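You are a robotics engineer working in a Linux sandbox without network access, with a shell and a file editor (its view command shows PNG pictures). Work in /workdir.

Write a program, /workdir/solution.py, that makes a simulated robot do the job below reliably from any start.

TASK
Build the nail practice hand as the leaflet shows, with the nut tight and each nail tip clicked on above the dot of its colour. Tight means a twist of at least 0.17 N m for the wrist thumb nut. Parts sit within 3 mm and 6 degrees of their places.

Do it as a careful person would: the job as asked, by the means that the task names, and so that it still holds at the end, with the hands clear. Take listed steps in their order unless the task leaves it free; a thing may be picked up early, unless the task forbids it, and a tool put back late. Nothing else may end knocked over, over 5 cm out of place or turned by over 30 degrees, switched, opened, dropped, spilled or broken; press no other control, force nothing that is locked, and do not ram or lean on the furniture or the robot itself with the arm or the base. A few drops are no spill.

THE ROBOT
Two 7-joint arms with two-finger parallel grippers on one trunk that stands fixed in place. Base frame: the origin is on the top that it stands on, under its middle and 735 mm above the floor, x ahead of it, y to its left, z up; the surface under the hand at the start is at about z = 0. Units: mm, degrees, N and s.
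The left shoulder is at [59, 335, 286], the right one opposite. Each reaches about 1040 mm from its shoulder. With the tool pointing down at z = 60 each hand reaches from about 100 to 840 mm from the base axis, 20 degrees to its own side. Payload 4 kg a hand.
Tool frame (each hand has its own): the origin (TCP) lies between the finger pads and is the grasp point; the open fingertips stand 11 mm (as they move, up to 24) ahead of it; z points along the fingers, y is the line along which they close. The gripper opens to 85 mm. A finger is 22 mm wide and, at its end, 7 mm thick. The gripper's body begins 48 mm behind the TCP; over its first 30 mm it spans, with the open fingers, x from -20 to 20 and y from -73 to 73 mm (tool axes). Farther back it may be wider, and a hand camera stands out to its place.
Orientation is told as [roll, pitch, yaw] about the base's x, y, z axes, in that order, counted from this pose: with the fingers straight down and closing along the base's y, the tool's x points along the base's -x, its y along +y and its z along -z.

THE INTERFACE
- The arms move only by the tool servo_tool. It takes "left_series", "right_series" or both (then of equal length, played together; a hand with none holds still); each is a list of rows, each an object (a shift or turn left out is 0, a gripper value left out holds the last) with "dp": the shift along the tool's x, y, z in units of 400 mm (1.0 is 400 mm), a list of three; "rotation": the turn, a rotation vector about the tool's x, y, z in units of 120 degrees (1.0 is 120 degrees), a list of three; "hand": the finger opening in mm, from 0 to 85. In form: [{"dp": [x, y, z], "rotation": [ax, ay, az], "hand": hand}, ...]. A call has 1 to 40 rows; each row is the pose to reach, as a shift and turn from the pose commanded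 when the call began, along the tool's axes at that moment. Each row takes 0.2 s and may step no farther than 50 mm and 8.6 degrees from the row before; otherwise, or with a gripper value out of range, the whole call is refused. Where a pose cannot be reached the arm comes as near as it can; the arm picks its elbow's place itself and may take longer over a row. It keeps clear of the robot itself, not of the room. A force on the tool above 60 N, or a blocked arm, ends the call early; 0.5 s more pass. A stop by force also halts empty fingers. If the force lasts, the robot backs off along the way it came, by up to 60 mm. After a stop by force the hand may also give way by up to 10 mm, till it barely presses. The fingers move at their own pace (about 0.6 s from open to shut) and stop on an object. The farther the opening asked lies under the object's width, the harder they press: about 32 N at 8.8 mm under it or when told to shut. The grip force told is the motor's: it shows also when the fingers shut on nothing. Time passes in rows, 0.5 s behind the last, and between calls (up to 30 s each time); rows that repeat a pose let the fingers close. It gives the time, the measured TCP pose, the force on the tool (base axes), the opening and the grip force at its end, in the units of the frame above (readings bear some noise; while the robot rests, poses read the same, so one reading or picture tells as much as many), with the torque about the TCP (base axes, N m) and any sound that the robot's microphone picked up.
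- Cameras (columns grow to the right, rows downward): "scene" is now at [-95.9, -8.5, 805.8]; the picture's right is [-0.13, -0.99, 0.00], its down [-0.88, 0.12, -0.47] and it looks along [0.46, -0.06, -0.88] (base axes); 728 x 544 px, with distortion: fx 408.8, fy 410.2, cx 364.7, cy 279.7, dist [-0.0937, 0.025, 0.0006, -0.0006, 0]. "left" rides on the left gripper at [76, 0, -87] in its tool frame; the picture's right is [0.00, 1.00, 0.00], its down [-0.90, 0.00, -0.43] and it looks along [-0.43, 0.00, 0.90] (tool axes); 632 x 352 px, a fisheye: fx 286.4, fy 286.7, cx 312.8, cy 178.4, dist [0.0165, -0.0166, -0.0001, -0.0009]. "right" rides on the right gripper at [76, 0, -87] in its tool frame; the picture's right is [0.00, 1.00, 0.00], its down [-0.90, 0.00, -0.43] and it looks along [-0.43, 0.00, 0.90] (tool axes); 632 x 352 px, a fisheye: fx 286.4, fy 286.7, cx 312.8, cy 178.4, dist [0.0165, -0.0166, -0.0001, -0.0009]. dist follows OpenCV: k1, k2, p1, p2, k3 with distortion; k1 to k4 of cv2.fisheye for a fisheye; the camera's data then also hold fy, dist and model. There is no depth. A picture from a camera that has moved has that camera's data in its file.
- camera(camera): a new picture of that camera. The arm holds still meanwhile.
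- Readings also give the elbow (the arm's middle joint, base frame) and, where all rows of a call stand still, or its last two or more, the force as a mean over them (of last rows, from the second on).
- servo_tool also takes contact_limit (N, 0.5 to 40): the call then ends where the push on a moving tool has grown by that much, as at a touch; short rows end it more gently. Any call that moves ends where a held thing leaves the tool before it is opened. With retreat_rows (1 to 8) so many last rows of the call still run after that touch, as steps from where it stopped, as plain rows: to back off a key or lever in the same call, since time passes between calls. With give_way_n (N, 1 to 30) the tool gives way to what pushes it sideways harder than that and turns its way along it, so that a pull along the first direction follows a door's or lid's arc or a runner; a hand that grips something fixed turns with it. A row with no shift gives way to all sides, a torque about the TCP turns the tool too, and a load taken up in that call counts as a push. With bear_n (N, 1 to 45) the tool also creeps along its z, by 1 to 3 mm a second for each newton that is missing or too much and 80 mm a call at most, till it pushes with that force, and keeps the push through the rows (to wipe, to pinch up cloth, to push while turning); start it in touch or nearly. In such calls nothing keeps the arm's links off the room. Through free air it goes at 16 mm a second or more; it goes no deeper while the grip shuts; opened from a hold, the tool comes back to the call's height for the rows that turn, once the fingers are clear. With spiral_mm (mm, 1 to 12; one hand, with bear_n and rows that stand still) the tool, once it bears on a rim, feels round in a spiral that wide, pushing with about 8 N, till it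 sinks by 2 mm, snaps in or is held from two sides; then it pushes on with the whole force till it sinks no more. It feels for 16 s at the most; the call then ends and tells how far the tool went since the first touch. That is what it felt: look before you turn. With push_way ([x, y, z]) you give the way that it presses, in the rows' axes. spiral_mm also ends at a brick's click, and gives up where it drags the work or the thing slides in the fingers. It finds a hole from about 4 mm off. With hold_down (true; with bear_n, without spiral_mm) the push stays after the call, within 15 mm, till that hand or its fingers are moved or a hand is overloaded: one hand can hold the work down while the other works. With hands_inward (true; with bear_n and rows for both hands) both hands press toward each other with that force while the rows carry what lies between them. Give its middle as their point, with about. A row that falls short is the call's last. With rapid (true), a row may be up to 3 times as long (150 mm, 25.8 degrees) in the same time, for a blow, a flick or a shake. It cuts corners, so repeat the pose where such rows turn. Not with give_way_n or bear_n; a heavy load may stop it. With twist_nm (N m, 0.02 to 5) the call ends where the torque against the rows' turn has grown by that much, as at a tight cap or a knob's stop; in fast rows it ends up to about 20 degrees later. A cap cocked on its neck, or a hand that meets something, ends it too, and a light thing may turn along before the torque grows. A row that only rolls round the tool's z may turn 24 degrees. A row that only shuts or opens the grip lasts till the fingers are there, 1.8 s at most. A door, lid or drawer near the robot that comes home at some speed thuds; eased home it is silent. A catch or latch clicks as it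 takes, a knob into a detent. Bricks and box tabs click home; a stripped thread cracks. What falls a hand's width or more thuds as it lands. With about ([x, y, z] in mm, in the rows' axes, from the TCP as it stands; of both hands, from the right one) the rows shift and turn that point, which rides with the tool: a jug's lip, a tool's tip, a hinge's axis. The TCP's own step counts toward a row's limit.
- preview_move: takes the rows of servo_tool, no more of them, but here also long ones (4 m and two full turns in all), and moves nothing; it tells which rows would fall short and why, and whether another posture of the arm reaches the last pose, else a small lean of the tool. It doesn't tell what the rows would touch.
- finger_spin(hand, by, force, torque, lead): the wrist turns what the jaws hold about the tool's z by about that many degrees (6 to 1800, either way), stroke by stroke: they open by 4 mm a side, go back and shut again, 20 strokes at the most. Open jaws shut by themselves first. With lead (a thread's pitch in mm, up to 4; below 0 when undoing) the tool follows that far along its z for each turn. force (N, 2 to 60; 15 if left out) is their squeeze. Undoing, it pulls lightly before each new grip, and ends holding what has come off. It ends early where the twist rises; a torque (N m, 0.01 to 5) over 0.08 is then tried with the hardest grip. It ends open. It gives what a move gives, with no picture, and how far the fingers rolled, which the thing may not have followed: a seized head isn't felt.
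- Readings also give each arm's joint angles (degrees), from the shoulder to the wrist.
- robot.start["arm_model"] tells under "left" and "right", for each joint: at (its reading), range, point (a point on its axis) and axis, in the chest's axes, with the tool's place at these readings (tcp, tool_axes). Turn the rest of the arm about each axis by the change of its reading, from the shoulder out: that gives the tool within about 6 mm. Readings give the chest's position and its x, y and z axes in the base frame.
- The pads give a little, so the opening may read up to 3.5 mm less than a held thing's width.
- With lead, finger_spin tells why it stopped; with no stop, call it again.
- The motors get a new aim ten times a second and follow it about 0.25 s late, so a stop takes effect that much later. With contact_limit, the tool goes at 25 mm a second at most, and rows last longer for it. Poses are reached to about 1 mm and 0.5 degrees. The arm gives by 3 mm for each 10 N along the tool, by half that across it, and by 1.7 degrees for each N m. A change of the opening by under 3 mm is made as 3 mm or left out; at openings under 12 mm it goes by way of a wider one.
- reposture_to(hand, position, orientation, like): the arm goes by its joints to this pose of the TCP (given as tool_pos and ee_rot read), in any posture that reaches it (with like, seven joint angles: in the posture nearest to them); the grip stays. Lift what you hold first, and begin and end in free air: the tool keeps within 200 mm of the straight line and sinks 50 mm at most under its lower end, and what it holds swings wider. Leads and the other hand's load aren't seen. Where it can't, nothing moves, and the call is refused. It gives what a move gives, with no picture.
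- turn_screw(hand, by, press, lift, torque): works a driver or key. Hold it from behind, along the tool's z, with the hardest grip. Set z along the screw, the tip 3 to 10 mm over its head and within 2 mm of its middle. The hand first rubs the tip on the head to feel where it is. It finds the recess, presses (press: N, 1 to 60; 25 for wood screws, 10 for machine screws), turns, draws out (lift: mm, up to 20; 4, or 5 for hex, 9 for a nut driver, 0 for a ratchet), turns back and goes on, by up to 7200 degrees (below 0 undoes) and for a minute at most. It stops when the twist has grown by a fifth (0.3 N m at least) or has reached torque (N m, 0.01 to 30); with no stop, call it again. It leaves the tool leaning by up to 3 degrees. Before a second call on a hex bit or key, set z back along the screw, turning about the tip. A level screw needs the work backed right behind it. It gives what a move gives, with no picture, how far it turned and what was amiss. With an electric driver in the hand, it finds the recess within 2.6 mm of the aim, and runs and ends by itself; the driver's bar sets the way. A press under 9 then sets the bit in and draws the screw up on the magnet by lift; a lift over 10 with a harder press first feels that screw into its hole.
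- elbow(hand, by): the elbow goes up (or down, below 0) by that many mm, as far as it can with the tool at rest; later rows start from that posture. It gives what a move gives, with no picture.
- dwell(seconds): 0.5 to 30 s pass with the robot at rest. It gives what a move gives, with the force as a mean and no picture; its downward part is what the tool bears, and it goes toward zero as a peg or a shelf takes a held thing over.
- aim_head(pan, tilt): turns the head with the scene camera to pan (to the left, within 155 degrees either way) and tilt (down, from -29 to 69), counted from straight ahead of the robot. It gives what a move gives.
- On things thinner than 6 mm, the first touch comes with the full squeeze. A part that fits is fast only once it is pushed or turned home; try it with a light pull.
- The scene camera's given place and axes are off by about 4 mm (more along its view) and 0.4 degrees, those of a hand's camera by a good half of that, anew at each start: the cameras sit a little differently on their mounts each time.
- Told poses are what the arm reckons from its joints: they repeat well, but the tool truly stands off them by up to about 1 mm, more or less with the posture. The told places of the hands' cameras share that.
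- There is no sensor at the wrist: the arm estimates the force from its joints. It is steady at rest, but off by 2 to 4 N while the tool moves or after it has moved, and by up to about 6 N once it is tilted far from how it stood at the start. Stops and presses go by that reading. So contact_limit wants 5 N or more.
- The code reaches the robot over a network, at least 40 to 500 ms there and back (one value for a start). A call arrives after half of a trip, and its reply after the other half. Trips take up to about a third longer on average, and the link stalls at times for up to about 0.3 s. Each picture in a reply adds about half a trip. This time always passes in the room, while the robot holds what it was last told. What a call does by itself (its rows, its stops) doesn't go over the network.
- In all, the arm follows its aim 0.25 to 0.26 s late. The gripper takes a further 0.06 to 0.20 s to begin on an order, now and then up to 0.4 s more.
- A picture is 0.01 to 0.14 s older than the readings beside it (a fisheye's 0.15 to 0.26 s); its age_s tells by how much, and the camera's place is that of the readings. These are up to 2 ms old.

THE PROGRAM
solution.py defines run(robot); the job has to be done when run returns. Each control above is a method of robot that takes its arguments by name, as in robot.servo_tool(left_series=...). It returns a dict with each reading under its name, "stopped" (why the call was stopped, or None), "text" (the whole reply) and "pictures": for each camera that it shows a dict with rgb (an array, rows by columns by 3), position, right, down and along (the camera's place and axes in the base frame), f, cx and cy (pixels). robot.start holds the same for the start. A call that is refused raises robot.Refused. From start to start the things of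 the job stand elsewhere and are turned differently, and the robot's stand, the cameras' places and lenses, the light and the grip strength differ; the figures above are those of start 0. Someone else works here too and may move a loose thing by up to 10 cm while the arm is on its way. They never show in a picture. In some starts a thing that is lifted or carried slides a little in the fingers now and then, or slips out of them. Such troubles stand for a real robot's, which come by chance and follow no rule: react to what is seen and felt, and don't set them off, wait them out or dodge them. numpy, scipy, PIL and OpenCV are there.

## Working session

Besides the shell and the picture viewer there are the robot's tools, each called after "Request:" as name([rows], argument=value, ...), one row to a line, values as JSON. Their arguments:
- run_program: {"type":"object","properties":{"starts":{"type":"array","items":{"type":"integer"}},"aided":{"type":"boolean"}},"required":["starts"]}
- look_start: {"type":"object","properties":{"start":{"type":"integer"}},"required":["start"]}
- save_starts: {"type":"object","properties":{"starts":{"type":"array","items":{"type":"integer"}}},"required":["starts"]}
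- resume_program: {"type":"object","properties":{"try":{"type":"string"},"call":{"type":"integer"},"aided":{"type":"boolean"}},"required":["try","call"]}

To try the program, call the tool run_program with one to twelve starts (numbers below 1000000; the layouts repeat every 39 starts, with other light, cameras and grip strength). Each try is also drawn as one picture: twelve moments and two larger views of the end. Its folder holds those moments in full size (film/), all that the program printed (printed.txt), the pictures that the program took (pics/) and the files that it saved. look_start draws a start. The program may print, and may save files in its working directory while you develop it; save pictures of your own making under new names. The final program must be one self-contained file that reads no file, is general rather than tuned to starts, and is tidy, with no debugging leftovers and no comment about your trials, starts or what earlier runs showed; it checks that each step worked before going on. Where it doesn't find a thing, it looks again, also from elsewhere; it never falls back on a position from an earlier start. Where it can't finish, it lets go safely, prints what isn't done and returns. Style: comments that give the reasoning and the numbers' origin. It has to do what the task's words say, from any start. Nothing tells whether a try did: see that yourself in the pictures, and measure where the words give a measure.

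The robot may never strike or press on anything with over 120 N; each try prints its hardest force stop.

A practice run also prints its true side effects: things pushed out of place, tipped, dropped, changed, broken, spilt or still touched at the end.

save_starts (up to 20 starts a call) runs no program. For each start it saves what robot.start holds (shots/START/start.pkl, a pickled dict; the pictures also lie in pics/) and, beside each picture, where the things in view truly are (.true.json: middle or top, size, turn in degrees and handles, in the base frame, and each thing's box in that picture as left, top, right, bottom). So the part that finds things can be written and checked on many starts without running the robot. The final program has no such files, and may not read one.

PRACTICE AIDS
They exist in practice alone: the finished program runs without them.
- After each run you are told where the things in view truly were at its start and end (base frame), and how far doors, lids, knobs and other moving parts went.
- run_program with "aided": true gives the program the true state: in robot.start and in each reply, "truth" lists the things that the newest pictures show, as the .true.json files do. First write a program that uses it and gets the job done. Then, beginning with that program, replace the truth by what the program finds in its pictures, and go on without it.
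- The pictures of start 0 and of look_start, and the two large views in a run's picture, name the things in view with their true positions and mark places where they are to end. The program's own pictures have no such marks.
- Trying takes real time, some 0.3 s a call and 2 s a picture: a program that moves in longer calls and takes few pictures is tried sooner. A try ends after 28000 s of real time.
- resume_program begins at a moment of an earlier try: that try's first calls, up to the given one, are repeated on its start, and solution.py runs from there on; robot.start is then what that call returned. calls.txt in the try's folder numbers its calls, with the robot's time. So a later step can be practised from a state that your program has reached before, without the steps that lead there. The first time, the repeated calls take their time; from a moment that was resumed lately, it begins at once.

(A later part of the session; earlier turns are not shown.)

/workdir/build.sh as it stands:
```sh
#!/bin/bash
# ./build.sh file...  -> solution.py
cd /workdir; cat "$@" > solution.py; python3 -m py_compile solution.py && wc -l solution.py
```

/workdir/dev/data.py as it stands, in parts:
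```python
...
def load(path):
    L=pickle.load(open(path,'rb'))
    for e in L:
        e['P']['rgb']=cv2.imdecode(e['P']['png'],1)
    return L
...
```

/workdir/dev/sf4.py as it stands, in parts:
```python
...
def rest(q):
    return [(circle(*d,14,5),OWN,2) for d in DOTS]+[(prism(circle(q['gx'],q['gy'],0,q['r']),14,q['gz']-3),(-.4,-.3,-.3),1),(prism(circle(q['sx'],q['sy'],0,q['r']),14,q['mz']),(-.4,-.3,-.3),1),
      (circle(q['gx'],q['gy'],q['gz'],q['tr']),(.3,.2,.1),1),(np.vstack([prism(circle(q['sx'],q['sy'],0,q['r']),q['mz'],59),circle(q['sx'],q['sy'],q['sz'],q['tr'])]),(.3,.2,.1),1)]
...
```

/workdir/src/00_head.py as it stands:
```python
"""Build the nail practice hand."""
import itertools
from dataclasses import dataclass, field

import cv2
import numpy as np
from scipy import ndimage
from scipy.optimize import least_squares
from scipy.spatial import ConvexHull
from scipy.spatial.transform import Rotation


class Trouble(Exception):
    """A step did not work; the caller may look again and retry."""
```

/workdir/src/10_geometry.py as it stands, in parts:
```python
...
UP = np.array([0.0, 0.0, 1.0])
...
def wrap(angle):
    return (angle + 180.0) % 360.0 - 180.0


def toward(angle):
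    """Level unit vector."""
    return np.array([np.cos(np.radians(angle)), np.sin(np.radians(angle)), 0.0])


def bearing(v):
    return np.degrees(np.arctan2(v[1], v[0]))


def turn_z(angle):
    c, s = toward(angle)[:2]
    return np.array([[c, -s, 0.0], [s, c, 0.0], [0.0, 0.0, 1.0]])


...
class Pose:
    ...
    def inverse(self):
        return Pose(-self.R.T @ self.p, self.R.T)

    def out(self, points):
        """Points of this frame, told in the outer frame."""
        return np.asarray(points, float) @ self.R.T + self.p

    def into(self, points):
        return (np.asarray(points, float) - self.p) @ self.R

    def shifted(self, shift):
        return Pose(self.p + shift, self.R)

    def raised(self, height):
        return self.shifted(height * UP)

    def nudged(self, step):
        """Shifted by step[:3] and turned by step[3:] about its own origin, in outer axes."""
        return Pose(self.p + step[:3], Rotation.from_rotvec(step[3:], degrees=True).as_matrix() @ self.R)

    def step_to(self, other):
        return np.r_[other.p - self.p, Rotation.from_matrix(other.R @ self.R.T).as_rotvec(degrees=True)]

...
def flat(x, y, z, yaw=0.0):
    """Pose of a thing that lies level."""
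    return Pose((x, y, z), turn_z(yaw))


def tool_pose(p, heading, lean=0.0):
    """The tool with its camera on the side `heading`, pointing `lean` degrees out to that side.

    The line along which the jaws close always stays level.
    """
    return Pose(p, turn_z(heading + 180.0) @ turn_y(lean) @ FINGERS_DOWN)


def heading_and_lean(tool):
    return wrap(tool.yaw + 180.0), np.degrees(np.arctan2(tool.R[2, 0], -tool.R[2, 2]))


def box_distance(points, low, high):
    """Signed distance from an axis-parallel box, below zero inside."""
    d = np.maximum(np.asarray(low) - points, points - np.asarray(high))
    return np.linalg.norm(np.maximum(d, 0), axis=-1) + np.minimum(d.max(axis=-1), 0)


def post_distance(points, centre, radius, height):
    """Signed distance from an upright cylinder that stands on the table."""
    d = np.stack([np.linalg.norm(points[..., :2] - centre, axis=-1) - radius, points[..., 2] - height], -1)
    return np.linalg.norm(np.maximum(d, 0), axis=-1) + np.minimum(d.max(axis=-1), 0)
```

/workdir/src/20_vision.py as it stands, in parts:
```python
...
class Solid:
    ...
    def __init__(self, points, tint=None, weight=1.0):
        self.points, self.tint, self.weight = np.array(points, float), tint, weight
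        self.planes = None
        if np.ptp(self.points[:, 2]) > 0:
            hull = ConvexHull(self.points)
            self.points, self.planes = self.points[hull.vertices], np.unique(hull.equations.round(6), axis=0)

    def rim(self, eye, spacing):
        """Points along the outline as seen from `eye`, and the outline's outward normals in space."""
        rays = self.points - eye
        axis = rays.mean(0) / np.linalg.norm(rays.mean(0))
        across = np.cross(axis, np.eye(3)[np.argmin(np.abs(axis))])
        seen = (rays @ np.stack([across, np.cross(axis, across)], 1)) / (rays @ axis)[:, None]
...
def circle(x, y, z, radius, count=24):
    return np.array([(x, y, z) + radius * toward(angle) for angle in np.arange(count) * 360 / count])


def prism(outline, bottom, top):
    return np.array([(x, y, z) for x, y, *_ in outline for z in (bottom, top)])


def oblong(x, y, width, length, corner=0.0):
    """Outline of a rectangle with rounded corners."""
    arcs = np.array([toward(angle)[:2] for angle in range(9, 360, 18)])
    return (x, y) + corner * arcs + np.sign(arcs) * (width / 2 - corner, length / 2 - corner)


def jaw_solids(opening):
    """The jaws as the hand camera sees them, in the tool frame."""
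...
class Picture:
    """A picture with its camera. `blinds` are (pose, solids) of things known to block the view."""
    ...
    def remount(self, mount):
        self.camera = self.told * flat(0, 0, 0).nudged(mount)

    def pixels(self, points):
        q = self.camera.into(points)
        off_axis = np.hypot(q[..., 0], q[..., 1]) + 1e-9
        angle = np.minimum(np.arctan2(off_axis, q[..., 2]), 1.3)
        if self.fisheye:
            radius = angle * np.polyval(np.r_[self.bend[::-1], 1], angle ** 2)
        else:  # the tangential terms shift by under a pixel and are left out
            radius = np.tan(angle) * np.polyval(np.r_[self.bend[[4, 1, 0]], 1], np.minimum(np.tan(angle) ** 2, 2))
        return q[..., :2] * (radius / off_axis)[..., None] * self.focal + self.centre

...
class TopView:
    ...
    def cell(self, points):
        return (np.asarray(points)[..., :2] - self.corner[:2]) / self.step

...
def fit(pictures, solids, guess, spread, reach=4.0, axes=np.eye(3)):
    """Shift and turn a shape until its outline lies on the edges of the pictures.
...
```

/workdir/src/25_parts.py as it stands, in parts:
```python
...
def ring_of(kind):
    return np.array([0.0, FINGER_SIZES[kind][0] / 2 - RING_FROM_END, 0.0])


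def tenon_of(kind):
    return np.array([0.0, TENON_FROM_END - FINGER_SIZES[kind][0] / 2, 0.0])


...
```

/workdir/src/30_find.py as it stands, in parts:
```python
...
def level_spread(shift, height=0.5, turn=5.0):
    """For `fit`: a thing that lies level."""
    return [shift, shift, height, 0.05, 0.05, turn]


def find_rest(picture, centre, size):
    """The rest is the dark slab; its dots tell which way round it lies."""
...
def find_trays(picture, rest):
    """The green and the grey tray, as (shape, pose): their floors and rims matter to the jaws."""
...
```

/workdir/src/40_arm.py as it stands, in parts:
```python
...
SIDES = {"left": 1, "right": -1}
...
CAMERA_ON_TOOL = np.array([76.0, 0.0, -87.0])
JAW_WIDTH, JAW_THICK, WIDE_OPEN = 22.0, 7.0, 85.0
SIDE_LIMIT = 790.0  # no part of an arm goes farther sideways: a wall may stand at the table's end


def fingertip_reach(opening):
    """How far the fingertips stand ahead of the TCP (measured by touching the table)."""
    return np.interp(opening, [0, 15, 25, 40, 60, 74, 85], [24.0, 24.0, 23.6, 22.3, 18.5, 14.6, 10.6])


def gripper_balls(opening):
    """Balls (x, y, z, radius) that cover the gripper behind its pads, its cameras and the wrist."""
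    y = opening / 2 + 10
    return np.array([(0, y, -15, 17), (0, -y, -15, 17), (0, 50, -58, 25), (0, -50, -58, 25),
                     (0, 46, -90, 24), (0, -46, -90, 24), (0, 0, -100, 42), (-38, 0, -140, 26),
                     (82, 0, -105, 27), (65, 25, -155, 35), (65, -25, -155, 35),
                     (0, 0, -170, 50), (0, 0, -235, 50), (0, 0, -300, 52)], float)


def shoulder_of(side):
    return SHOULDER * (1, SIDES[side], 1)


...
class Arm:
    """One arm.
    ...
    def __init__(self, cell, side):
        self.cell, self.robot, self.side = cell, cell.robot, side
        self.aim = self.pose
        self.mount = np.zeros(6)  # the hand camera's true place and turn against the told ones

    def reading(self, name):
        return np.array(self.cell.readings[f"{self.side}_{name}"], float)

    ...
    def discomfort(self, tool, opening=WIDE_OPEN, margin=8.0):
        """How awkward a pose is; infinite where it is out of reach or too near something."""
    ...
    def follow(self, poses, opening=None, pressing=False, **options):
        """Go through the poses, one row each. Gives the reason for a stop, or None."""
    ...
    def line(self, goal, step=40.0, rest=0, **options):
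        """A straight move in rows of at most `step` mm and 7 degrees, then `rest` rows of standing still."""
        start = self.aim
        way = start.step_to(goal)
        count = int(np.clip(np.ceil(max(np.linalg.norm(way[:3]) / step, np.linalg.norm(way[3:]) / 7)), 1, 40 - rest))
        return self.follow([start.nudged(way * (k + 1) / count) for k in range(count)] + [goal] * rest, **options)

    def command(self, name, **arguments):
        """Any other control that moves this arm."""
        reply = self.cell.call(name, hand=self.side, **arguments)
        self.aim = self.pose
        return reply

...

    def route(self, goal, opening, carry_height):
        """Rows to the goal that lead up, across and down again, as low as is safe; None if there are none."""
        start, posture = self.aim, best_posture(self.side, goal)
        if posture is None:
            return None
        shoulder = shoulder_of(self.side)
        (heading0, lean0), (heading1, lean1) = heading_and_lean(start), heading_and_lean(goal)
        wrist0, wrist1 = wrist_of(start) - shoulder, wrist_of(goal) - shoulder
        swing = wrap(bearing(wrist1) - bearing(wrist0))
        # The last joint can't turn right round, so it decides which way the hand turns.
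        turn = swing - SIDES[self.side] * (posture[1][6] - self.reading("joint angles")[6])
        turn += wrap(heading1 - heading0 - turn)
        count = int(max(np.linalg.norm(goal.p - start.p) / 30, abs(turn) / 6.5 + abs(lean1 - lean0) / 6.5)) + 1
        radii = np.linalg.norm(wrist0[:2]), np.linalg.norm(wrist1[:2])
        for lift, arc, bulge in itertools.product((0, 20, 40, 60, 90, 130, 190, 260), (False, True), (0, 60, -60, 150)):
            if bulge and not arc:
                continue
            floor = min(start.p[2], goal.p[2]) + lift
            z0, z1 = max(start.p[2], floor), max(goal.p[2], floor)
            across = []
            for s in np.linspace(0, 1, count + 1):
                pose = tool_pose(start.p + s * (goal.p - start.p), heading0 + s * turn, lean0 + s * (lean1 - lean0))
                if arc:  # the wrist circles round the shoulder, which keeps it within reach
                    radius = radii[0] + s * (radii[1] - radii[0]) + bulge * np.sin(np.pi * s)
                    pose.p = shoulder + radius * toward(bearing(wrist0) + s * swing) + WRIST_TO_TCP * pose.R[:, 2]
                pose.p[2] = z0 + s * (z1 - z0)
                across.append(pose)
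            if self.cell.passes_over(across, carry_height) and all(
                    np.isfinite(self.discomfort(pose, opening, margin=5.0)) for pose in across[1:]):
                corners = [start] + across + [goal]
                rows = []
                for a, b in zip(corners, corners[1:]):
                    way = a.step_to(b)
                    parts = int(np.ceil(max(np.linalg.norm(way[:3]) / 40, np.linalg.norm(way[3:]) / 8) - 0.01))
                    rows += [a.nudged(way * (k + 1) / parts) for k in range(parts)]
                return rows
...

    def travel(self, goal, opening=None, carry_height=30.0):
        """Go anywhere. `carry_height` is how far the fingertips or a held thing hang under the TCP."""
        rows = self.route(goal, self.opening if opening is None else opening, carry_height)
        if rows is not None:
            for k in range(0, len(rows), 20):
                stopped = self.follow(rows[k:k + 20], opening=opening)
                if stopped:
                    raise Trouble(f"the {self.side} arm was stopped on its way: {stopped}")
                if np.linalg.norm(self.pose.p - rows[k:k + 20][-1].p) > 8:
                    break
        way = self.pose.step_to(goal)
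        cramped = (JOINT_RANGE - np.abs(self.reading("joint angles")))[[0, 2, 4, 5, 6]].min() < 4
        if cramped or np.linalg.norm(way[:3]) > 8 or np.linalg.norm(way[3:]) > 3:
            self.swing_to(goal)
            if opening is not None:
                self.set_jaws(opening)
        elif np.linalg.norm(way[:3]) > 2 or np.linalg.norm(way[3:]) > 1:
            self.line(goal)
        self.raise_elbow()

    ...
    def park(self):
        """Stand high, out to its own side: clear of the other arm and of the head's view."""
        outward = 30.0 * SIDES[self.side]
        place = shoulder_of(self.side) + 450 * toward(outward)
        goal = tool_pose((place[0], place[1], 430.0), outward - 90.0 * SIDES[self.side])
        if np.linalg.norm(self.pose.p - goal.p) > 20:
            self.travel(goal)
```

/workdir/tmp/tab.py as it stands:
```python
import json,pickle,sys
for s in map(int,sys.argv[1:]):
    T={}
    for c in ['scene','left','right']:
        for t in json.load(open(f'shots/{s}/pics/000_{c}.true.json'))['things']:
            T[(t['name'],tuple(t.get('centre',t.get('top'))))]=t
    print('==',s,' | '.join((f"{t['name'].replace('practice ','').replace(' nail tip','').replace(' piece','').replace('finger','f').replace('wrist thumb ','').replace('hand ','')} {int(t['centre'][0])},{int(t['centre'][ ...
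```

View /workdir/tmp/a.png

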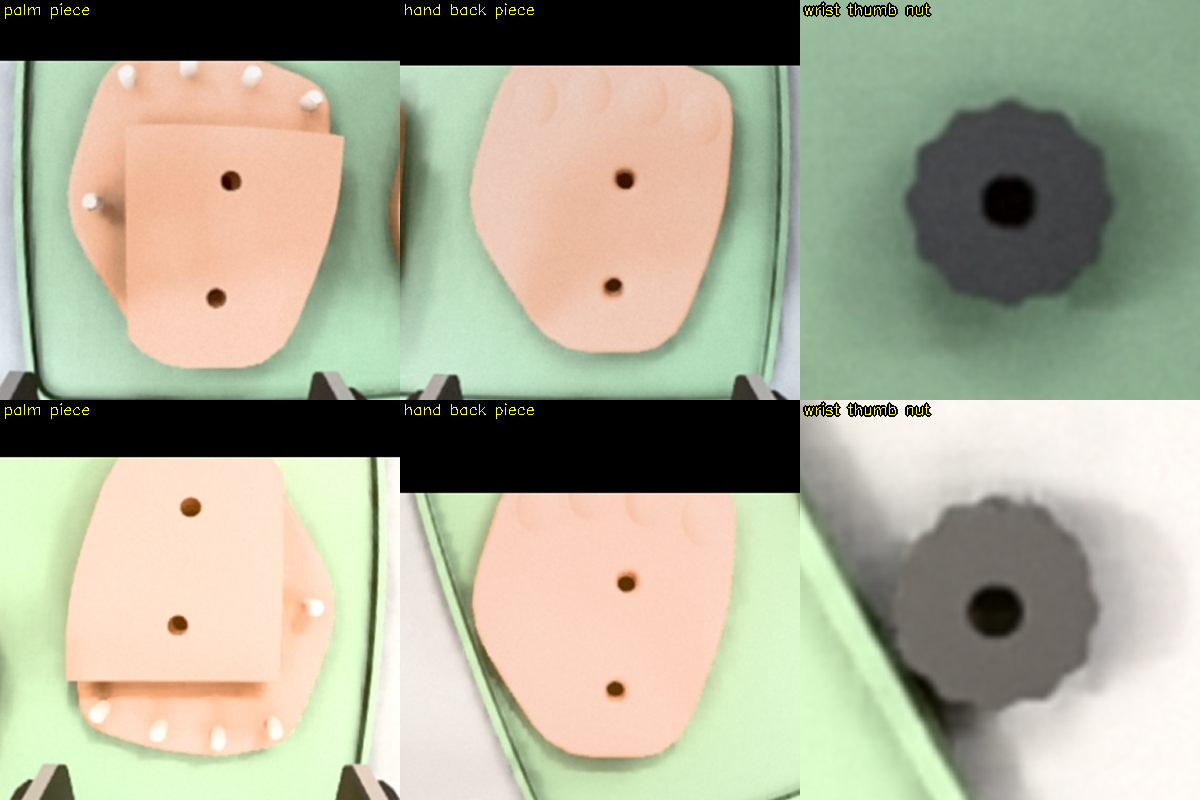

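```bash
cd /workdir && cat > src/50_cell.py <<'E'


# --------------------------------------------------------------------------
# What is known about the table
# --------------------------------------------------------------------------
@dataclass(eq=False)
class Part:
    kind: str
    pose: Pose  # of a loose part in the base frame, of a built one in the rest's, of a held one in the tool's


def points_of(kind):
    return np.vstack([solid.points for solid in SHAPES[kind]])


def outside(pose, size, points):
    """How far points lie outside a slab, seen from above."""
    return box_distance(pose.into(points)[..., :2], -np.array(size) / 2, np.array(size) / 2)


class Cell:
    def __init__(self, robot):
        self.robot, self.readings = robot, robot.start
        self.arms = [Arm(self, side) for side in SIDES]
        self.leaflet = self.rest = self.bounds = None
        self.trays, self.loose, self.built = [], [], []

    def call(self, name, **arguments):
        self.readings = getattr(self.robot, name)(**arguments)
        return self.readings

    def other_than(self, arm):
        return self.arms[arm is self.arms[0]]

    def things(self, but=None):
        """(pose, solids) of all that lies on the table."""
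        things = [(pose, SHAPES["rim"]) for _, pose in self.trays]
        things += [(part.pose, SHAPES[part.kind]) for part in self.loose if part is not but]
        things += [(self.rest * part.pose, SHAPES[part.kind]) for part in self.built if part is not but]
        return things if but == "rest" else things + [(self.rest, SHAPES["rest"])]

    def ground(self, point):
        if outside(self.rest, REST_SIZE, point) < 0:
            return REST_TOP
        return TRAY_FLOOR if any(outside(pose, TRAY_SIZE, point) < 0 for _, pose in self.trays) else 0.0

    def mark_bounds(self):
        """Furniture stands round the table. The room near the kit and the shoulders is known to be free."""
        corners = [pose.out(prism(oblong(0, 0, *TRAY_SIZE), 0, 0)) for pose in [self.rest, *dict(self.trays).values()]]
        spots = [circle(*p, 220, 8) for p in np.vstack(corners + [part.pose.p for part in self.loose])]
        spots += [circle(*shoulder_of(side), 90, 8) for side in SIDES]
        self.bounds = ConvexHull(np.vstack(spots)[:, :2]).equations

    def distance_to_obstacles(self, points, side):
        """For the arm's bulk: table, walls, the head's mast, the other arm's post, leaflet and furniture."""
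        distances = [points[:, 2] + 8, SIDE_LIMIT - np.abs(points[:, 1]), post_distance(points, (0, 0), 53, 62),
                     box_distance(points, (-60, -28, 60), (79, 28, 114)),
                     box_distance(points, (-150, -25, 100), (15, 25, 900)),
                     post_distance(points, shoulder_of(side)[:2] * (1, -1), 75, 760)]
        if self.leaflet is not None:
            distances.append(SHAPES["leaflet"][0].distance(self.leaflet.into(points)))
        if self.bounds is not None:
            beyond = (points[:, :2] @ self.bounds[:, :2].T + self.bounds[:, 2]).max(1)
            distances.append(np.maximum(-beyond, points[:, 2] - FURNITURE_TOP))
        return np.min(distances, 0)

    def passes_over(self, poses, hanging):
        """Whether jaws and load, which reach `hanging` mm under the TCP, clear the parts and the rest's stud."""
        places = np.array([pose.p for pose in poses])
        tops = STUD_TOP if self.rest is None else np.where(
            outside(self.rest, REST_SIZE, places) < 90, STUD_TOP, TRAY_FLOOR + PEG_TOP)
        return np.all(places[:, 2] - hanging > tops + 5)

    def gap(self, points, but=None):
        """The least distance of the points from anything on the table, up to 10 mm."""
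        least = 10.0
        for pose, solids in self.things(but):
            local = pose.into(points)
            low, high = local.min(0) - least, local.max(0) + least
            for solid in solids:
                if solid.planes is not None and (solid.low < high).all() and (solid.high > low).all():
                    least = min(least, solid.distance(local).min())
        return least

    def photo(self, arm):
        data = self.robot.camera(camera=arm.side)["pictures"][arm.side]
        blinds = [(arm.pose, jaw_solids(arm.opening)), (self.leaflet, SHAPES["leaflet"])]
        return Picture(data, arm.mount, blinds)

    def measure(self, pictures, kind, guess, spread, reach=4.0, but=None, **options):
        """Fit a shape, leaving out of the pictures what other things hide."""
        near = [(pose, solids) for pose, solids in self.things(but) if np.linalg.norm(pose.p - guess.p) < 260]
        return fit([picture.behind(near) for picture in pictures], SHAPES[kind], guess, spread, reach, **options)

    def go(self, arm, tool, opening=None):
        """Travel, with the other arm out of the way, and come to rest."""
        self.other_than(arm).park()
        arm.travel(tool, opening)
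        arm.line(tool, rest=1)

    def viewpoint(self, arm, point, distance, headings):
        """(cost, tool pose) that shows the point from as straight above as the arm manages."""
        best = np.inf, None
        for heading, slant, off_tool in itertools.product(headings, (0, 15, -15, 30, 45, 55), (12, 25)):
            # The line of sight slants out from the vertical, and lies `off_tool` degrees off the tool's z.
            tool = tool_pose((0, 0, 0), heading, slant + off_tool)
            sight = np.sin(np.radians(slant)) * toward(heading) - np.cos(np.radians(slant)) * UP
            tool = tool.shifted(point - distance * sight - tool.out(CAMERA_ON_TOOL))
            cost = abs(slant) / 5 + abs(wrap(heading - heading_and_lean(arm.aim)[0])) / 120
            if tool.p[2] > 65 and cost < best[0]:
                best = min(best, (cost + arm.discomfort(tool), tool), key=lambda pair: pair[0])
        return best

    def calibrate(self, arm):
        """Find how the hand camera sits: the rest has to come out at one place from all round."""
        outward, views = bearing(self.rest.p - shoulder_of(arm.side)), []
        for turn in (-110, -40, 40, 110):
            tool = self.viewpoint(arm, self.rest.out((0, -25, REST_TOP)), 215, outward + turn + np.array([0, -15, 15]))[1]
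            if tool is not None:
                self.go(arm, tool, WIDE_OPEN)
                views.append(self.check_rest([self.photo(arm)], slack=25))
        sets = [found.edges[0] for found in views if np.linalg.norm(found.pose.p - self.rest.p) < 12]
        if len(sets) < 2:
            raise Trouble(f"too few views of the rest to calibrate the {arm.side} camera")
        solids = SHAPES["rest"]
        weights = np.concatenate([edges.weights * [0.3 if k == 0 else 1 for k in edges.pieces] for edges in sets])
        level = flat(*self.rest.p[:2], 0, self.rest.yaw)

        def misses(x):  # the mounts are off by about 2 mm and 0.2 degrees; each posture by 0.4 mm
            posture, found = x[9:].reshape(-1, 3), []
            for edges, shift in zip(sets, posture):
                edges.picture.remount(x[:6])
                found.append(edges.misses(level.nudged(np.r_[x[6:8], 0, 0, 0, x[8]]).shifted(shift)))
            return np.r_[np.concatenate(found) * np.sqrt(weights) / 0.5, x[:3] / 2, x[3:6] / 0.2, x[9:] / 0.4]

        x = least_squares(misses, np.zeros(9 + 3 * len(sets)), loss="soft_l1", diff_step=None, x_scale=0.1).x
        arm.mount, arm.calibrated = x[:6], True
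        self.rest = level.nudged(np.r_[x[6:8], 0, 0, 0, x[8]])
        print("mount", arm.side, x.round(2))  # DEV

    def check_rest(self, pictures, slack=6.0):
        """Measure the rest, and look for it anew if it isn't where it was."""
        found = self.measure(pictures, "rest", self.rest, level_spread(slack, height=2.0), reach=slack / 3 + 4, but="rest")
        if found.match < 0.55:
            guess = find_rest(pictures[0].behind(self.things("rest")), self.rest.p, 560.0).pose
            found = self.measure(pictures, "rest", guess, level_spread(6, height=2.0), reach=6, but="rest")
            if found.match < 0.55:
                raise Trouble("the rest is not to be seen where it was")
        self.rest = flat(*found.pose.p[:2], 0, found.pose.yaw)
        return found
E
python3 - <<'E'
import re
p='/workdir/src/20_vision.py';s=open(p).read()
s=s.replace('''            self.points, self.planes = self.points[hull.vertices], np.unique(hull.equations.round(6), axis=0)
''','''            self.points, self.planes = self.points[hull.vertices], np.unique(hull.equations.round(6), axis=0)
        self.low, self.high = self.points.min(0), self.points.max(0)

    def distance(self, points):
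        """Below zero inside; rather too small off the corners."""
        return (points @ self.planes[:, :3].T + self.planes[:, 3]).max(1)
''')
s=s.replace('''    def pixels(self, points):
        q =''','''    def behind(self, blinds):
        """The same picture with more things in the way."""
        twin = copy.copy(self)
        twin.blinds = self.blinds + list(blinds)
        return twin

    def pixels(self, points):
        q =''')
open(p,'w').write(s)
p='/workdir/src/00_head.py';s=open(p).read()
s=s.replace("import itertools","import copy\nimport itertools");open(p,'w').write(s)
p='/workdir/src/40_arm.py';s=open(p).read()
s=s.replace('''SIDE_LIMIT = 790.0  # no part of an arm goes farther sideways: a wall may stand at the table's end
''','''SIDE_LIMIT = 790.0  # no part of an arm goes farther sideways: a wall may stand at the table's end
FURNITURE_TOP = 330.0  # a counter beside the table, with what stands on it
''')
s=s.replace('''against the told ones
''','''against the told ones
        self.calibrated, self.held = False, None
''')
s=s.replace('''    def route(self, goal, opening, carry_height):''','''    def hanging(self, opening):
        """How far the jaws, or what they hold, reach under the TCP."""
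        lowest = self.aim.out(jaw_points(opening))[:, 2].min()
        if self.held:
            lowest = min(lowest, (self.aim * self.held.pose).out(points_of(self.held.kind))[:, 2].min())
        return self.aim.p[2] - lowest

    def route(self, goal, opening):''')
s=s.replace("self.cell.passes_over(across, carry_height)","self.cell.passes_over(across, hanging)")
s=s.replace('''        radii = np.linalg.norm(wrist0[:2]), np.linalg.norm(wrist1[:2])
''','''        radii, hanging = (np.linalg.norm(wrist0[:2]), np.linalg.norm(wrist1[:2])), self.hanging(opening)
''')
s=s.replace('''    def travel(self, goal, opening=None, carry_height=30.0):
        """Go anywhere. `carry_height` is how far the fingertips or a held thing hang under the TCP."""
        rows = self.route(goal, self.opening if opening is None else opening, carry_height)''','''    def travel(self, goal, opening=None):
        """Go anywhere."""
        rows = self.route(goal, self.opening if opening is None else opening)''')
s=s.replace('''def gripper_balls(opening):''','''def jaw_points(opening):
    """Points all over the lower parts of both jaws."""
    tip = fingertip_reach(opening)
    return np.array([(x, side * (opening / 2 + depth * (JAW_THICK + 0.15 * up + 0.8 * max(up - 39, 0))), tip - up)
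                     for x in np.linspace(-JAW_WIDTH / 2, JAW_WIDTH / 2, 7) for side in (1, -1)
                     for depth in (0, 0.5, 1) for up in (0, 4, 9, 15, 22, 30, 39, 48, 57)])


def gripper_balls(opening):''')
open(p,'w').write(s)
E
grep -n "sound\|heard" runs/009_start1/calls.txt | head -3; head -c 1500 runs/009_start1/calls.txt; python3 -c "
import pickle;d=pickle.load(open('shots/4/start.pkl','rb'));print([k for k in d]);print(d['text'][:1500] if 'text' in d else '')"
```

```text
1 2.0 s servo_tool
2 2.9 s servo_tool
3 3.7 s servo_tool
4 4.5 s servo_tool
5 5.4 s servo_tool
6 6.2 s servo_tool
7 7.1 s servo_tool
8 8.0 s servo_tool
9 8.8 s servo_tool
10 9.7 s servo_tool
11 10.5 s servo_tool
12 11.4 s servo_tool
13 12.2 s servo_tool
14 13.1 s servo_tool
15 13.9 s servo_tool
16 14.8 s servo_tool
17 15.7 s servo_tool
18 16.5 s servo_tool
19 17.4 s servo_tool
20 18.2 s servo_tool
21 19.2 s servo_tool
22 20.1 s servo_tool
23 20.9 s servo_tool
24 21.8 s servo_tool
25 22.7 s servo_tool
26 23.5 s servo_tool
27 24.4 s servo_tool
28 25.3 s servo_tool
29 26.1 s servo_tool
30 27.0 s servo_tool
31 27.8 s servo_tool
32 28.7 s servo_tool
33 29.5 s servo_tool
34 30.4 s servo_tool
35 31.2 s servo_tool
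36 32.1 s servo_tool
37 32.9 s servo_tool
38 33.8 s servo_tool
39 34.6 s servo_tool
40 35.5 s servo_tool
41 36.4 s servo_tool
42 37.2 s servo_tool
43 38.3 s servo_tool
44 39.5 s servo_tool
45 40.4 s servo_tool
46 41.4 s servo_tool
47 42.7 s servo_tool
48 43.5 s servo_tool
49 44.6 s servo_tool
50 45.9 s servo_tool
51 46.7 s servo_tool
52 47.8 s servo_tool
53 49.1 s servo_tool
54 49.9 s servo_tool
55 51.0 s servo_tool
56 52.2 s servo_tool
57 53.1 s servo_tool
58 55.0 s servo_tool
59 55.8 s servo_tool
60 57.6 s servo_tool
61 58.5 s servo_tool
62 60.4 s servo_tool
63 61.2 s servo_tool
64 63.1 s servo_tool
65 63.9 s servo_tool
66 65.8 s servo_tool
67 66.6 s servo_tool
68 67.7 s servo_tool
69 68.5 s servo_tool
70 69.4 s servo_tool
71 70.2 s servo_tool
72 71.1 s servo_tool
73 71.9['stopped', 'text', 't', 'left_tool_pos', 'left_ee_rot', 'left_contact_force', 'left_ft_torque', 'left_opening', 'left_gripper_force', 'left_joint angles', 'left_elbow', 'right_tool_pos', 'right_ee_rot', 'right_contact_force', 'right_ft_torque', 'right_opening', 'right_gripper_force', 'right_joint angles', 'right_elbow', 'chest position', 'chest axes', 'head pan, tilt', 'pictures', 'arm_model']
t: 0.0
left_tool_pos: [444.6, 119.4, 248.1]
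left_ee_rot: [0.0, 0.0, 0.1]
left_contact_force: [0.0, 0.0, 0.0]
left_ft_torque: [0.0, 0.0, 0.0]
left_opening: 85.1
left_gripper_force: 0.1
left_joint angles: [2.2, 25.6, -39.0, 91.1, 16.9, 69.3, 135.5]
left_elbow: [239.0, 329.9, 667.2]
right_tool_pos: [383.2, -255.5, 349.8]
right_ee_rot: [0.0, 0.0, -0.1]
right_contact_force: [0.0, 0.0, 0.0]
right_ft_torque: [0.0, 0.0, 0.0]
right_opening: 85.1
right_gripper_force: 0.1
right_joint angles: [122.8, -29.5, 76.4, 97.3, 28.6, 90.2, 131.7]
right_elbow: [178.1, -493.9, 654.9]
chest position: [-0.2, -0.0, 285.7]
chest axes: [[1.0, 0.0, 0.0], [0.0, 1.0, 0.0], [0.0, 0.0, 1.0]]
head pan, tilt: [17.5, 57.9]
```

```bash
cd /workdir && cat > src/60_grips.py <<'E'


# --------------------------------------------------------------------------
# Ways to hold the parts
# --------------------------------------------------------------------------
@dataclass
class Grip:
    spot: tuple  # between the jaws, in the part's frame
    across: float  # direction in which the jaws close
    width: float
    low: float  # the jaws touch from this height over the part's underside ...
    high: float  # ... up to this one
    lean: float  # the most that the tool may lean
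    cost: float = 0.0
    mounts: bool = True  # else the jaws would be in the way on the rest

    def tool(self, heading, lean):
        """The tool in the part's frame, with the touching piece of the pads centred on the spot."""
        tool = tool_pose((0, 0, 0), self.across + heading, lean)
        pad = tool.out([(x, 0, fingertip_reach(self.width) - z) for x in range(-11, 12, 2) for z in range(0, 30, 2)])
        rise = self.low - pad[:, 2].min()
        middle = pad[pad[:, 2] + rise <= self.high].mean(0)
        return tool.shifted((self.spot[0] - middle[0], self.spot[1] - middle[1], rise))


def finger_grips(kind):
    """Between the palm and the cradle; a higher hold clears the tray's rim."""
    length, width = FINGER_SIZES[kind]
    y = ring_of(kind)[1] - 0.45 * length
    return [Grip((0, y), 0, width, 3.0, 13.0, 40), Grip((0, y), 0, width, 6.5, 13.0, 20, cost=4),
            *(Grip((0, y + shift), 0, width, 3.0, 9.0, 40, cost=3, mounts=False) for shift in (-14, 14))]


GRIPS = {
    "palm": [Grip((-10.2, -16.5), 0, 75.5, LEDGE + 2, BLOCK_TOP, 30)],  # the block, in front of the thumb's peg
    "back": [Grip((-1.5, 45.0), 6, 72.0, 1.3, BACK_TOP, 30)],  # only the wrist end fits between the jaws
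    "nut": [Grip((0, 0), across, 24.5, 3.0, 14.0, 60) for across in range(0, 180, 15)],
    **{kind: finger_grips(kind) for kind in FINGER_SIZES},
    **{kind: [Grip((0, 1.0), 0, 14.3, 1.3, 5.5, 30), Grip((0, 0), 90, 24.4, 1.3, 5.5, 30, cost=6, mounts=False)]
       for kind in TIPS},
}
LEANS = (0, 10, -10, 20, -20, 30, -30, 40, 50, 60)


@dataclass
class Hold:
    arm: Arm
    grip: Grip
    tool: Pose  # in the part's frame
    cost: float


def jaw_room(cell, part, tool, grip, plays):
    """The widest of the openings `grip.width + play` at which the jaws stand clear of other things, or None."""
    for play in plays:
        opening = min(grip.width + play, WIDE_OPEN)
        if cell.gap(tool.out(np.vstack([jaw_points(opening), jaw_points(grip.width)])), but=part) > 1.0:
            return opening
    return None


def holds_at(cell, part, pose, holds=None):
    """Of the given holds, or of all, those that an arm can take or leave with the part at this pose."""
    if holds is None:
        holds = [Hold(arm, grip, grip.tool(heading, lean), grip.cost + abs(lean) / 5)
                 for grip in GRIPS[part.kind] for heading in (90, -90) for lean in LEANS if abs(lean) <= grip.lean
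                 for arm in cell.arms]
    usable = []
    for hold in holds:
        tool, opening = pose * hold.tool, min(hold.grip.width + 12, WIDE_OPEN)
        cost = hold.arm.discomfort(tool, opening)
        if np.isfinite(cost):
            cost = max(cost, hold.arm.discomfort(tool.raised(45), opening))
        if np.isfinite(cost) and jaw_room(cell, part, tool, hold.grip, (6,)):
            usable.append(replace(hold, cost=hold.cost + cost))
    return sorted(usable, key=lambda hold: hold.cost)
E
sed -i 's/from dataclasses import dataclass, field/from dataclasses import dataclass, field, replace/' src/00_head.py
cat > dev/wrap.py <<'E'


# ---- dev wrapper: records every call ----
import pickle as _pk, time as _tm, traceback as _tb
KIND={'palm piece':'palm','hand back piece':'back','wrist thumb nut':'nut','practice thumb':'thumb','practice finger':'finger','practice long finger':'long finger','practice little finger':'little finger',**{c+' nail tip':c+' tip' for c in('red','pink','purple','teal','white')}}
def tpose(t): return flat(t['centre'][0],t['centre'][1],t['foot_top_z'][0],t['yaw'])
class _Rec:
    def __init__(s,robot):
        s.r=robot;s.start=robot.start;s.Refused=robot.Refused;s.log=[];s.truth=robot.start.get('truth');s.keep('start',{},robot.start)
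    def keep(s,name,kw,r):
        r=dict(r)
        if r.get('pictures'): r['pictures']={c:{**{k:v for k,v in P.items() if k!='rgb'},'png':cv2.imencode('.png',P['rgb'])[1]} for c,P in r['pictures'].items()}
        if r.get('truth'): s.truth=r['truth']
        s.log.append((name,kw,r))
    def __getattr__(s,name):
        def f(**kw):
            try: r=getattr(s.r,name)(**kw)
            except s.Refused as e:
                s.log.append((name,kw,{'refused':str(e)}));print('REFUSED',name,e);raise
            s.keep(name,kw,r)
            extra=[l for l in r['text'].split('\n') if not l.startswith(('t:','left_','right_','chest','head pan','truth'))]
            if extra and name!='camera': print(f'  [{len(s.log)-1}]',name,' / '.join(extra)[:400])
            return r
        return f
_run=run
def run(robot):
    global REC
    REC=rec=_Rec(robot);t0=_tm.time();np.set_printoptions(precision=1,suppress=True,linewidth=160)
    try: _run(rec)
    except Exception: print(_tb.format_exc())
    finally:
        print('calls',len(rec.log),'real',round(_tm.time()-t0),'cpu',round(_tm.process_time()),'t',[r['t'] for _,_,r in rec.log if 't' in r][-1]);_pk.dump(rec.log,open('log.pkl','wb'))
E
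cat > dev/x1.py <<'E'
def show(p): return f'{p.p.round(1)} yaw {p.yaw:.1f} tilt {p.tilt:.1f}'
def tru(kind,near):
    c=[t for t in REC.truth if KIND.get(t['name'],t['name'])==kind]
    if not c: return None
    t=min(c,key=lambda t:np.linalg.norm(np.array(t['centre'])-near));return t['centre'],t['yaw'],t['tilt'],t['foot_top_z']
def two_views(cell,arm,hover,points,opening=None):
    heading=toward(heading_and_lean(hover)[0])
    over=points.mean(0)+heading*max(((points-points.mean(0))@heading).max()-18,0)
    pictures=[]
    for share in (1.0,0.5):
        above=hover.shifted(share*(over-hover.out(CAMERA_ON_TOOL))*(1,1,0))
        if np.isfinite(arm.discomfort(above,opening or arm.opening)):
            cell.go(arm,above,opening);pictures.append(cell.photo(arm));break
    cell.go(arm,hover,opening)
    return pictures+[cell.photo(arm)]
def pick(cell,part,hold):
    arm,grip=hold.arm,hold.grip
    if not arm.calibrated: cell.calibrate(arm)
    opening=jaw_room(cell,part,part.pose*hold.tool,grip,(14,10,6))
    pictures=two_views(cell,arm,(part.pose*hold.tool).raised(40),part.pose.out(points_of(part.kind)),opening)
    found=cell.measure(pictures,part.kind,part.pose,level_spread(4,height=1.0),but=part)
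    print('pick',part.kind,arm.side,heading_and_lean(part.pose*hold.tool),show(found.pose),f'match {found.match:.2f} scatter {found.scatter:.2f}',tru(part.kind,part.pose.p))
    part.pose=found.pose
    tool=part.pose*hold.tool
    arm.line(tool.raised(14))
    print(arm.line(tool,rest=1,contact_limit=8),'off',tool.step_to(arm.pose))
    arm.follow([arm.aim]*3,opening=max(grip.width-15,0),pressing=True)
    print('grip',arm.opening,arm.reading('gripper_force'),arm.reading('contact_force'))
    found=cell.measure([cell.photo(arm)],part.kind,part.pose,level_spread(2,height=0.05,turn=4),reach=3,but=part)
    print(' moved by grip',part.pose.step_to(found.pose),f'{found.match:.2f} {found.seen:.2f}')
    part.pose=arm.pose.inverse()*found.pose
    cell.loose.remove(part);arm.held=part
    print(arm.line(arm.aim.raised(40),rest=1))
    in_hand(cell,arm,[cell.photo(arm)])
def in_hand(cell,arm,pictures):
    part=arm.held;guess=arm.pose*part.pose
    found=fit(pictures,SHAPES[part.kind],guess,[2,1,0.3,1,3,1],reach=3,axes=turn_z(arm.pose.yaw))
    d=guess.step_to(found.pose);A=turn_z(arm.pose.yaw)
    print(' in hand',d[:3]@A,d[3:]@A,f'{found.match:.2f} {found.seen:.2f}',arm.opening,show(found.pose),tru(part.kind,guess.p))
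def mount(cell,part,hold,seat,base,focus,clear):
    arm=hold.arm
    target=cell.rest*seat
    hover=(target.raised(STUD_TOP+8-target.p[2]))*part.pose.inverse()
    pictures=[]
    pics=two_views(cell,arm,hover,target.out(focus))
    in_hand(cell,arm,pics[-1:])
    for p in pics: p.blinds.append((p.blinds[0][0]*part.pose,SHAPES[part.kind]))
    found=cell.check_rest(pics);rest=found.pose
    print(' rest',show(rest),f'{found.match:.2f} {found.seen:.2f}',tru('practice hand rest',rest.p))
    target=rest*seat
    if base:
        f=cell.measure(pics,base.kind,rest*base.pose,level_spread(1.5,height=.5,turn=1.5),reach=2.5,but=base)
        print(' base',base.kind,(rest*base.pose).step_to(f.pose),f'{f.match:.2f} {f.seen:.2f}')
        target=f.pose*(base.pose.inverse()*seat)
    tool=target*part.pose.inverse()
    arm.line(tool.raised(clear+3),rest=1)
    cell.photo(arm)
    print(' above: off',tool.raised(clear+3).step_to(arm.pose),arm.reading('contact_force'))
    st=arm.line(tool.raised(-2),contact_limit=8,step=10)
    print(' down:',st,tool.step_to(arm.pose),arm.reading('contact_force'),arm.reading('ft_torque'))
    cell.photo(arm);print('  ',tru(part.kind,target.p))
    if arm.pose.p[2]-tool.p[2]>2 or 'tip' in part.kind:
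        arm.follow([arm.aim]*3,bear_n=30 if 'tip' in part.kind else 10,spiral_mm=3,push_way=list(arm.aim.R.T@-UP))
        print(' spiral:',tool.step_to(arm.pose),arm.reading('contact_force'))
        cell.photo(arm);print('  ',tru(part.kind,target.p))
    if part.kind=='nut':
        for k in range(3):
            r=arm.command('finger_spin',by=1800,force=20,torque=0.25,lead=1.0)
            cell.photo(arm);print('  ',arm.pose.p,tru(part.kind,target.p))
            if 'twist' in r['text']: break
    arm.follow([arm.aim]*3,opening=min(hold.grip.width+7,85),pressing=True)
    arm.held=None;part.pose=seat;cell.built.append(part)
    arm.line(arm.aim.raised(45),rest=1);cell.photo(arm)
    print(' left at',tru(part.kind,target.p),'wanted',show(target))
def run(robot):
    cell=Cell(robot)
    for arm in cell.arms: arm.park()
    r=robot.camera(camera='scene');T=r['truth']+robot.start['truth']
    first=lambda n:[tpose(t) for t in T if t['name']==n][0]
    cell.leaflet=first('practice hand leaflet');cell.rest=first('practice hand rest')
    cell.trays=find_trays(Picture(r['pictures']['scene']),cell.rest)
    for t in T:
        if t['name'] in KIND and all(np.linalg.norm(p.pose.p-tpose(t).p)>3 for p in cell.loose): cell.loose.append(Part(KIND[t['name']],tpose(t)))
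    cell.mark_bounds()
    def do(kind,seat,base,focus,clear):
        part=[p for p in cell.loose if p.kind==kind][0]
        holds=holds_at(cell,part,cell.rest*seat,[h for h in holds_at(cell,part,part.pose) if h.grip.mounts and (kind!='nut' or abs(heading_and_lean(h.tool)[1])<1)])
        if not holds: print('NO HOLD',kind);return None
        pick(cell,part,holds[0]);mount(cell,part,holds[0],seat,base,np.array(focus,float).reshape(-1,3),clear);return part
    palm=do('palm',PALM_ON_REST,None,np.c_[PIN_HOLES,[0,0]],STUD_TOP-REST_TOP)
    fingers={}
    for k in (4,1,0,3,2):
        kind,peg,direction,dot=DIGITS[k]
        fingers[k]=do(kind,PALM_ON_REST*flat(*peg,LEDGE,direction)*flat(*-ring_of(kind)),palm,[ring_of(kind),tenon_of(kind)],PEG_TOP-LEDGE+1)
    back=do('back',PALM_ON_REST.raised(BLOCK_TOP),None,np.c_[PIN_HOLES,[0,0]],STUD_TOP-REST_TOP-BLOCK_TOP)
    do('nut',PALM_ON_REST*flat(*PIN_HOLES[1],STUD_TOP-REST_TOP-2),None,[0,0,0],3)
    for k,c in enumerate(('red','white','pink','purple','teal')):
        f=fingers[k]
        if f: do(c+' tip',f.pose*flat(0,tenon_of(f.kind)[1]-SOCKET,NAIL_BED),f,[0,0,0],5)
    for arm in cell.arms: arm.park()
E
./build.sh src/[0-6]*.py dev/x1.py dev/wrap.py; python3 tmp/tab.py 4 5 8 10
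```

```text
1300 solution.py
== 4 rest 219,144,31 y-177 | palm 312,425,16 y-78 | thumb 357,-192,12 y-95 | f 349,-30,12 y-111 | long f 318,-135,12 y-90 | f 311,-233,12 y-90 | little f 304,-86,12 y-90 | back 286,552,10 y-78 | red 195,-71,8 y171 | white 217,-202,8 y28 | pink 215,-37,8 y-90 | purple 205,-122,8 y8 | teal 140,-232,4 y-26 | nut 196,495,11 y-24 | leaflet 551,118,133 y-95 | payment card 800,90,185 y-180
== 5 rest 292,207,31 y-84 | palm 422,454,16 y-86 | thumb 394,-144,12 y-89 | f 393,21,12 y93 | long f 409,-95,12 y-89 | f 403,-193,12 y-89 | little f 395,-46,12 y-89 | back 367,599,10 y75 | red 175,-241,4 y41 | white 273,-186,8 y13 | pink 312,-7,8 y-144 | purple 306,-96,8 y-89 | teal 315,-164,8 y172 | nut 247,557,7 y157 | f parts tray 376,-95,5 y-89 | leaflet 647,175,133 y-91
== 8 rest 313,226,31 y-89 | palm 442,435,16 y-89 | thumb 235,63,8 y-13 | f 500,168,8 y67 | long f 432,-105,12 y113 | f 411,-183,12 y-90 | little f 404,-36,12 y-90 | back 441,565,10 y-89 | red 281,-7,8 y149 | white 301,-208,8 y-65 | pink 265,-260,4 y-142 | purple 239,-209,4 y51 | teal 298,-81,8 y-153 | nut 240,564,7 y-63 | leaflet 664,217,133 y-91 | f parts tray 385,-85,5 y-90
== 10 rest 277,203,31 y-91 | palm 366,438,16 y-88 | thumb 352,-134,12 y-90 | f 456,205,8 y31 | long f 368,-85,12 y-90 | f 361,-183,12 y-90 | little f 354,-36,12 y-90 | back 361,568,10 y-88 | red 241,-112,8 y-43 | white 274,-68,8 y-54 | pink 236,15,8 y157 | purple 267,-258,4 y-58 | teal 198,-223,4 y40 | nut 150,364,7 y120 | leaflet 618,205,133 y-91 | f parts tray 335,-85,5 y-90
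```

Request:
run_program(starts=[5,10], aided=true)

```text
start 5: the program ran to its end; ended at 10 s after 3 calls; force stops 0; side effects: none; picture: runs/011_start5/film.png
truly, at the start (base frame, mm): practice hand rest middle [292.0, 207.0, 31.0], turned -84.0 degrees; palm piece middle [422.0, 454.0, 16.0], turned -86.0 degrees; practice thumb middle [394.0, -144.0, 12.0], turned -89.0 degrees; practice finger middle [393.0, 21.0, 12.0], turned 93.0 degrees; practice long finger middle [409.0, -95.0, 12.0], turned -89.0 degrees; practice finger middle [403.0, -193.0, 12.0], turned -89.0 degrees; practice little finger middle [395.0, -46.0, 12.0], turned -89.0 degrees; hand back piece middle [367.0, 599.0, 10.0], turned 75.0 degrees; red nail tip middle [175.0, -241.0, 4.0], turned 41.0 degrees; white nail tip middle [273.0, -186.0, 8.0], turned 13.0 degrees; pink nail tip middle [312.0, -7.0, 8.0], turned -144.0 degrees; purple nail tip middle [306.0, -96.0, 8.0], turned -89.0 degrees; teal nail tip middle [315.0, -164.0, 8.0], turned 172.0 degrees; wrist thumb nut middle [247.0, 557.0, 7.0], turned 157.0 degrees; finger parts tray middle [376.0, -95.0, 5.0], turned -89.0 degrees; practice hand leaflet middle [647.0, 175.0, 133.0], turned -91.0 degrees
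truly, at the end (base frame, mm): practice hand rest middle [292.0, 207.0, 31.0], turned -84.0 degrees; palm piece middle [422.0, 454.0, 16.0], turned -86.0 degrees; practice thumb middle [394.0, -144.0, 12.0], turned -89.0 degrees; practice finger middle [393.0, 21.0, 12.0], turned 93.0 degrees; practice long finger middle [409.0, -95.0, 12.0], turned -89.0 degrees; practice finger middle [403.0, -193.0, 12.0], turned -89.0 degrees; practice little finger middle [395.0, -46.0, 12.0], turned -89.0 degrees; hand back piece middle [367.0, 599.0, 10.0], turned 75.0 degrees; red nail tip middle [175.0, -241.0, 4.0], turned 41.0 degrees; white nail tip middle [273.0, -186.0, 8.0], turned 13.0 degrees; pink nail tip middle [312.0, -7.0, 8.0], turned -144.0 degrees; purple nail tip middle [306.0, -96.0, 8.0], turned -89.0 degrees; teal nail tip middle [315.0, -164.0, 8.0], turned 172.0 degrees; wrist thumb nut middle [247.0, 557.0, 7.0], turned 157.0 degrees; palm parts tray middle [386.0, 518.0, 5.0], turned -86.0 degrees
  [1] servo_tool left joints allow a turn about the tool's z of: [90.0, -280.0]
  [2] servo_tool right joints allow a turn about the tool's z of: [280.0, -90.0]
Traceback (most recent call last):
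  File "solution.py", line 1297, in run
    try: _run(rec)
         ~~~~^^^^^
  File "solution.py", line 1252, in run
    cell.mark_bounds()
    ~~~~~~~~~~~~~~~~^^
  File "solution.py", line 991, in mark_bounds
    corners = [pose.out(prism(oblong(0, 0, *TRAY_SIZE), 0, 0)) for pose in [self.rest, *dict(self.trays).values()]]
                                                                                        ~~~~^^^^^^^^^^^^
TypeError: unhashable type: 'list'

calls 4 real 12 cpu 4 t 9.1

start 10: the program ran to its end; ended at 9 s after 3 calls; force stops 0; side effects: none; picture: runs/011_start10/film.png
truly, at the start (base frame, mm): practice hand rest middle [277.0, 203.0, 31.0], turned -91.0 degrees; palm piece middle [366.0, 438.0, 16.0], turned -88.0 degrees; practice thumb middle [352.0, -134.0, 12.0], turned -90.0 degrees; practice finger middle [456.0, 205.0, 8.0], turned 31.0 degrees; practice long finger middle [368.0, -85.0, 12.0], turned -90.0 degrees; practice finger middle [361.0, -183.0, 12.0], turned -90.0 degrees; practice little finger middle [354.0, -36.0, 12.0], turned -90.0 degrees; hand back piece middle [361.0, 568.0, 10.0], turned -88.0 degrees; red nail tip middle [241.0, -112.0, 8.0], turned -43.0 degrees; white nail tip middle [274.0, -68.0, 8.0], turned -54.0 degrees; pink nail tip middle [236.0, 15.0, 8.0], turned 157.0 degrees; purple nail tip middle [267.0, -258.0, 4.0], turned -58.0 degrees; teal nail tip middle [198.0, -223.0, 4.0], turned 40.0 degrees; wrist thumb nut middle [150.0, 364.0, 7.0], turned 120.0 degrees; practice hand leaflet middle [618.0, 205.0, 133.0], turned -91.0 degrees; finger parts tray middle [335.0, -85.0, 5.0], turned -90.0 degrees
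truly, at the end (base frame, mm): practice hand rest middle [277.0, 203.0, 31.0], turned -91.0 degrees; palm piece middle [366.0, 438.0, 16.0], turned -88.0 degrees; practice thumb middle [352.0, -134.0, 12.0], turned -90.0 degrees; practice finger middle [456.0, 205.0, 8.0], turned 31.0 degrees; practice long finger middle [368.0, -85.0, 12.0], turned -90.0 degrees; practice finger middle [361.0, -183.0, 12.0], turned -90.0 degrees; practice little finger middle [354.0, -36.0, 12.0], turned -90.0 degrees; hand back piece middle [361.0, 568.0, 10.0], turned -88.0 degrees; red nail tip middle [241.0, -112.0, 8.0], turned -43.0 degrees; white nail tip middle [274.0, -68.0, 8.0], turned -54.0 degrees; pink nail tip middle [236.0, 15.0, 8.0], turned 157.0 degrees; purple nail tip middle [267.0, -258.0, 4.0], turned -58.0 degrees; teal nail tip middle [198.0, -223.0, 4.0], turned 40.0 degrees; wrist thumb nut middle [150.0, 364.0, 7.0], turned 120.0 degrees; palm parts tray middle [332.0, 504.0, 5.0], turned -88.0 degrees
  [1] servo_tool left joints allow a turn about the tool's z of: [120.0, -270.0]
  [2] servo_tool right joints allow a turn about the tool's z of: [300.0, -90.0]
Traceback (most recent call last):
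  File "solution.py", line 1297, in run
    try: _run(rec)
         ~~~~^^^^^
  File "solution.py", line 1252, in run
    cell.mark_bounds()
    ~~~~~~~~~~~~~~~~^^
  File "solution.py", line 991, in mark_bounds
    corners = [pose.out(prism(oblong(0, 0, *TRAY_SIZE), 0, 0)) for pose in [self.rest, *dict(self.trays).values()]]
                                                                                        ~~~~^^^^^^^^^^^^
TypeError: unhashable type: 'list'

calls 4 real 11 cpu 4 t 8.8
```

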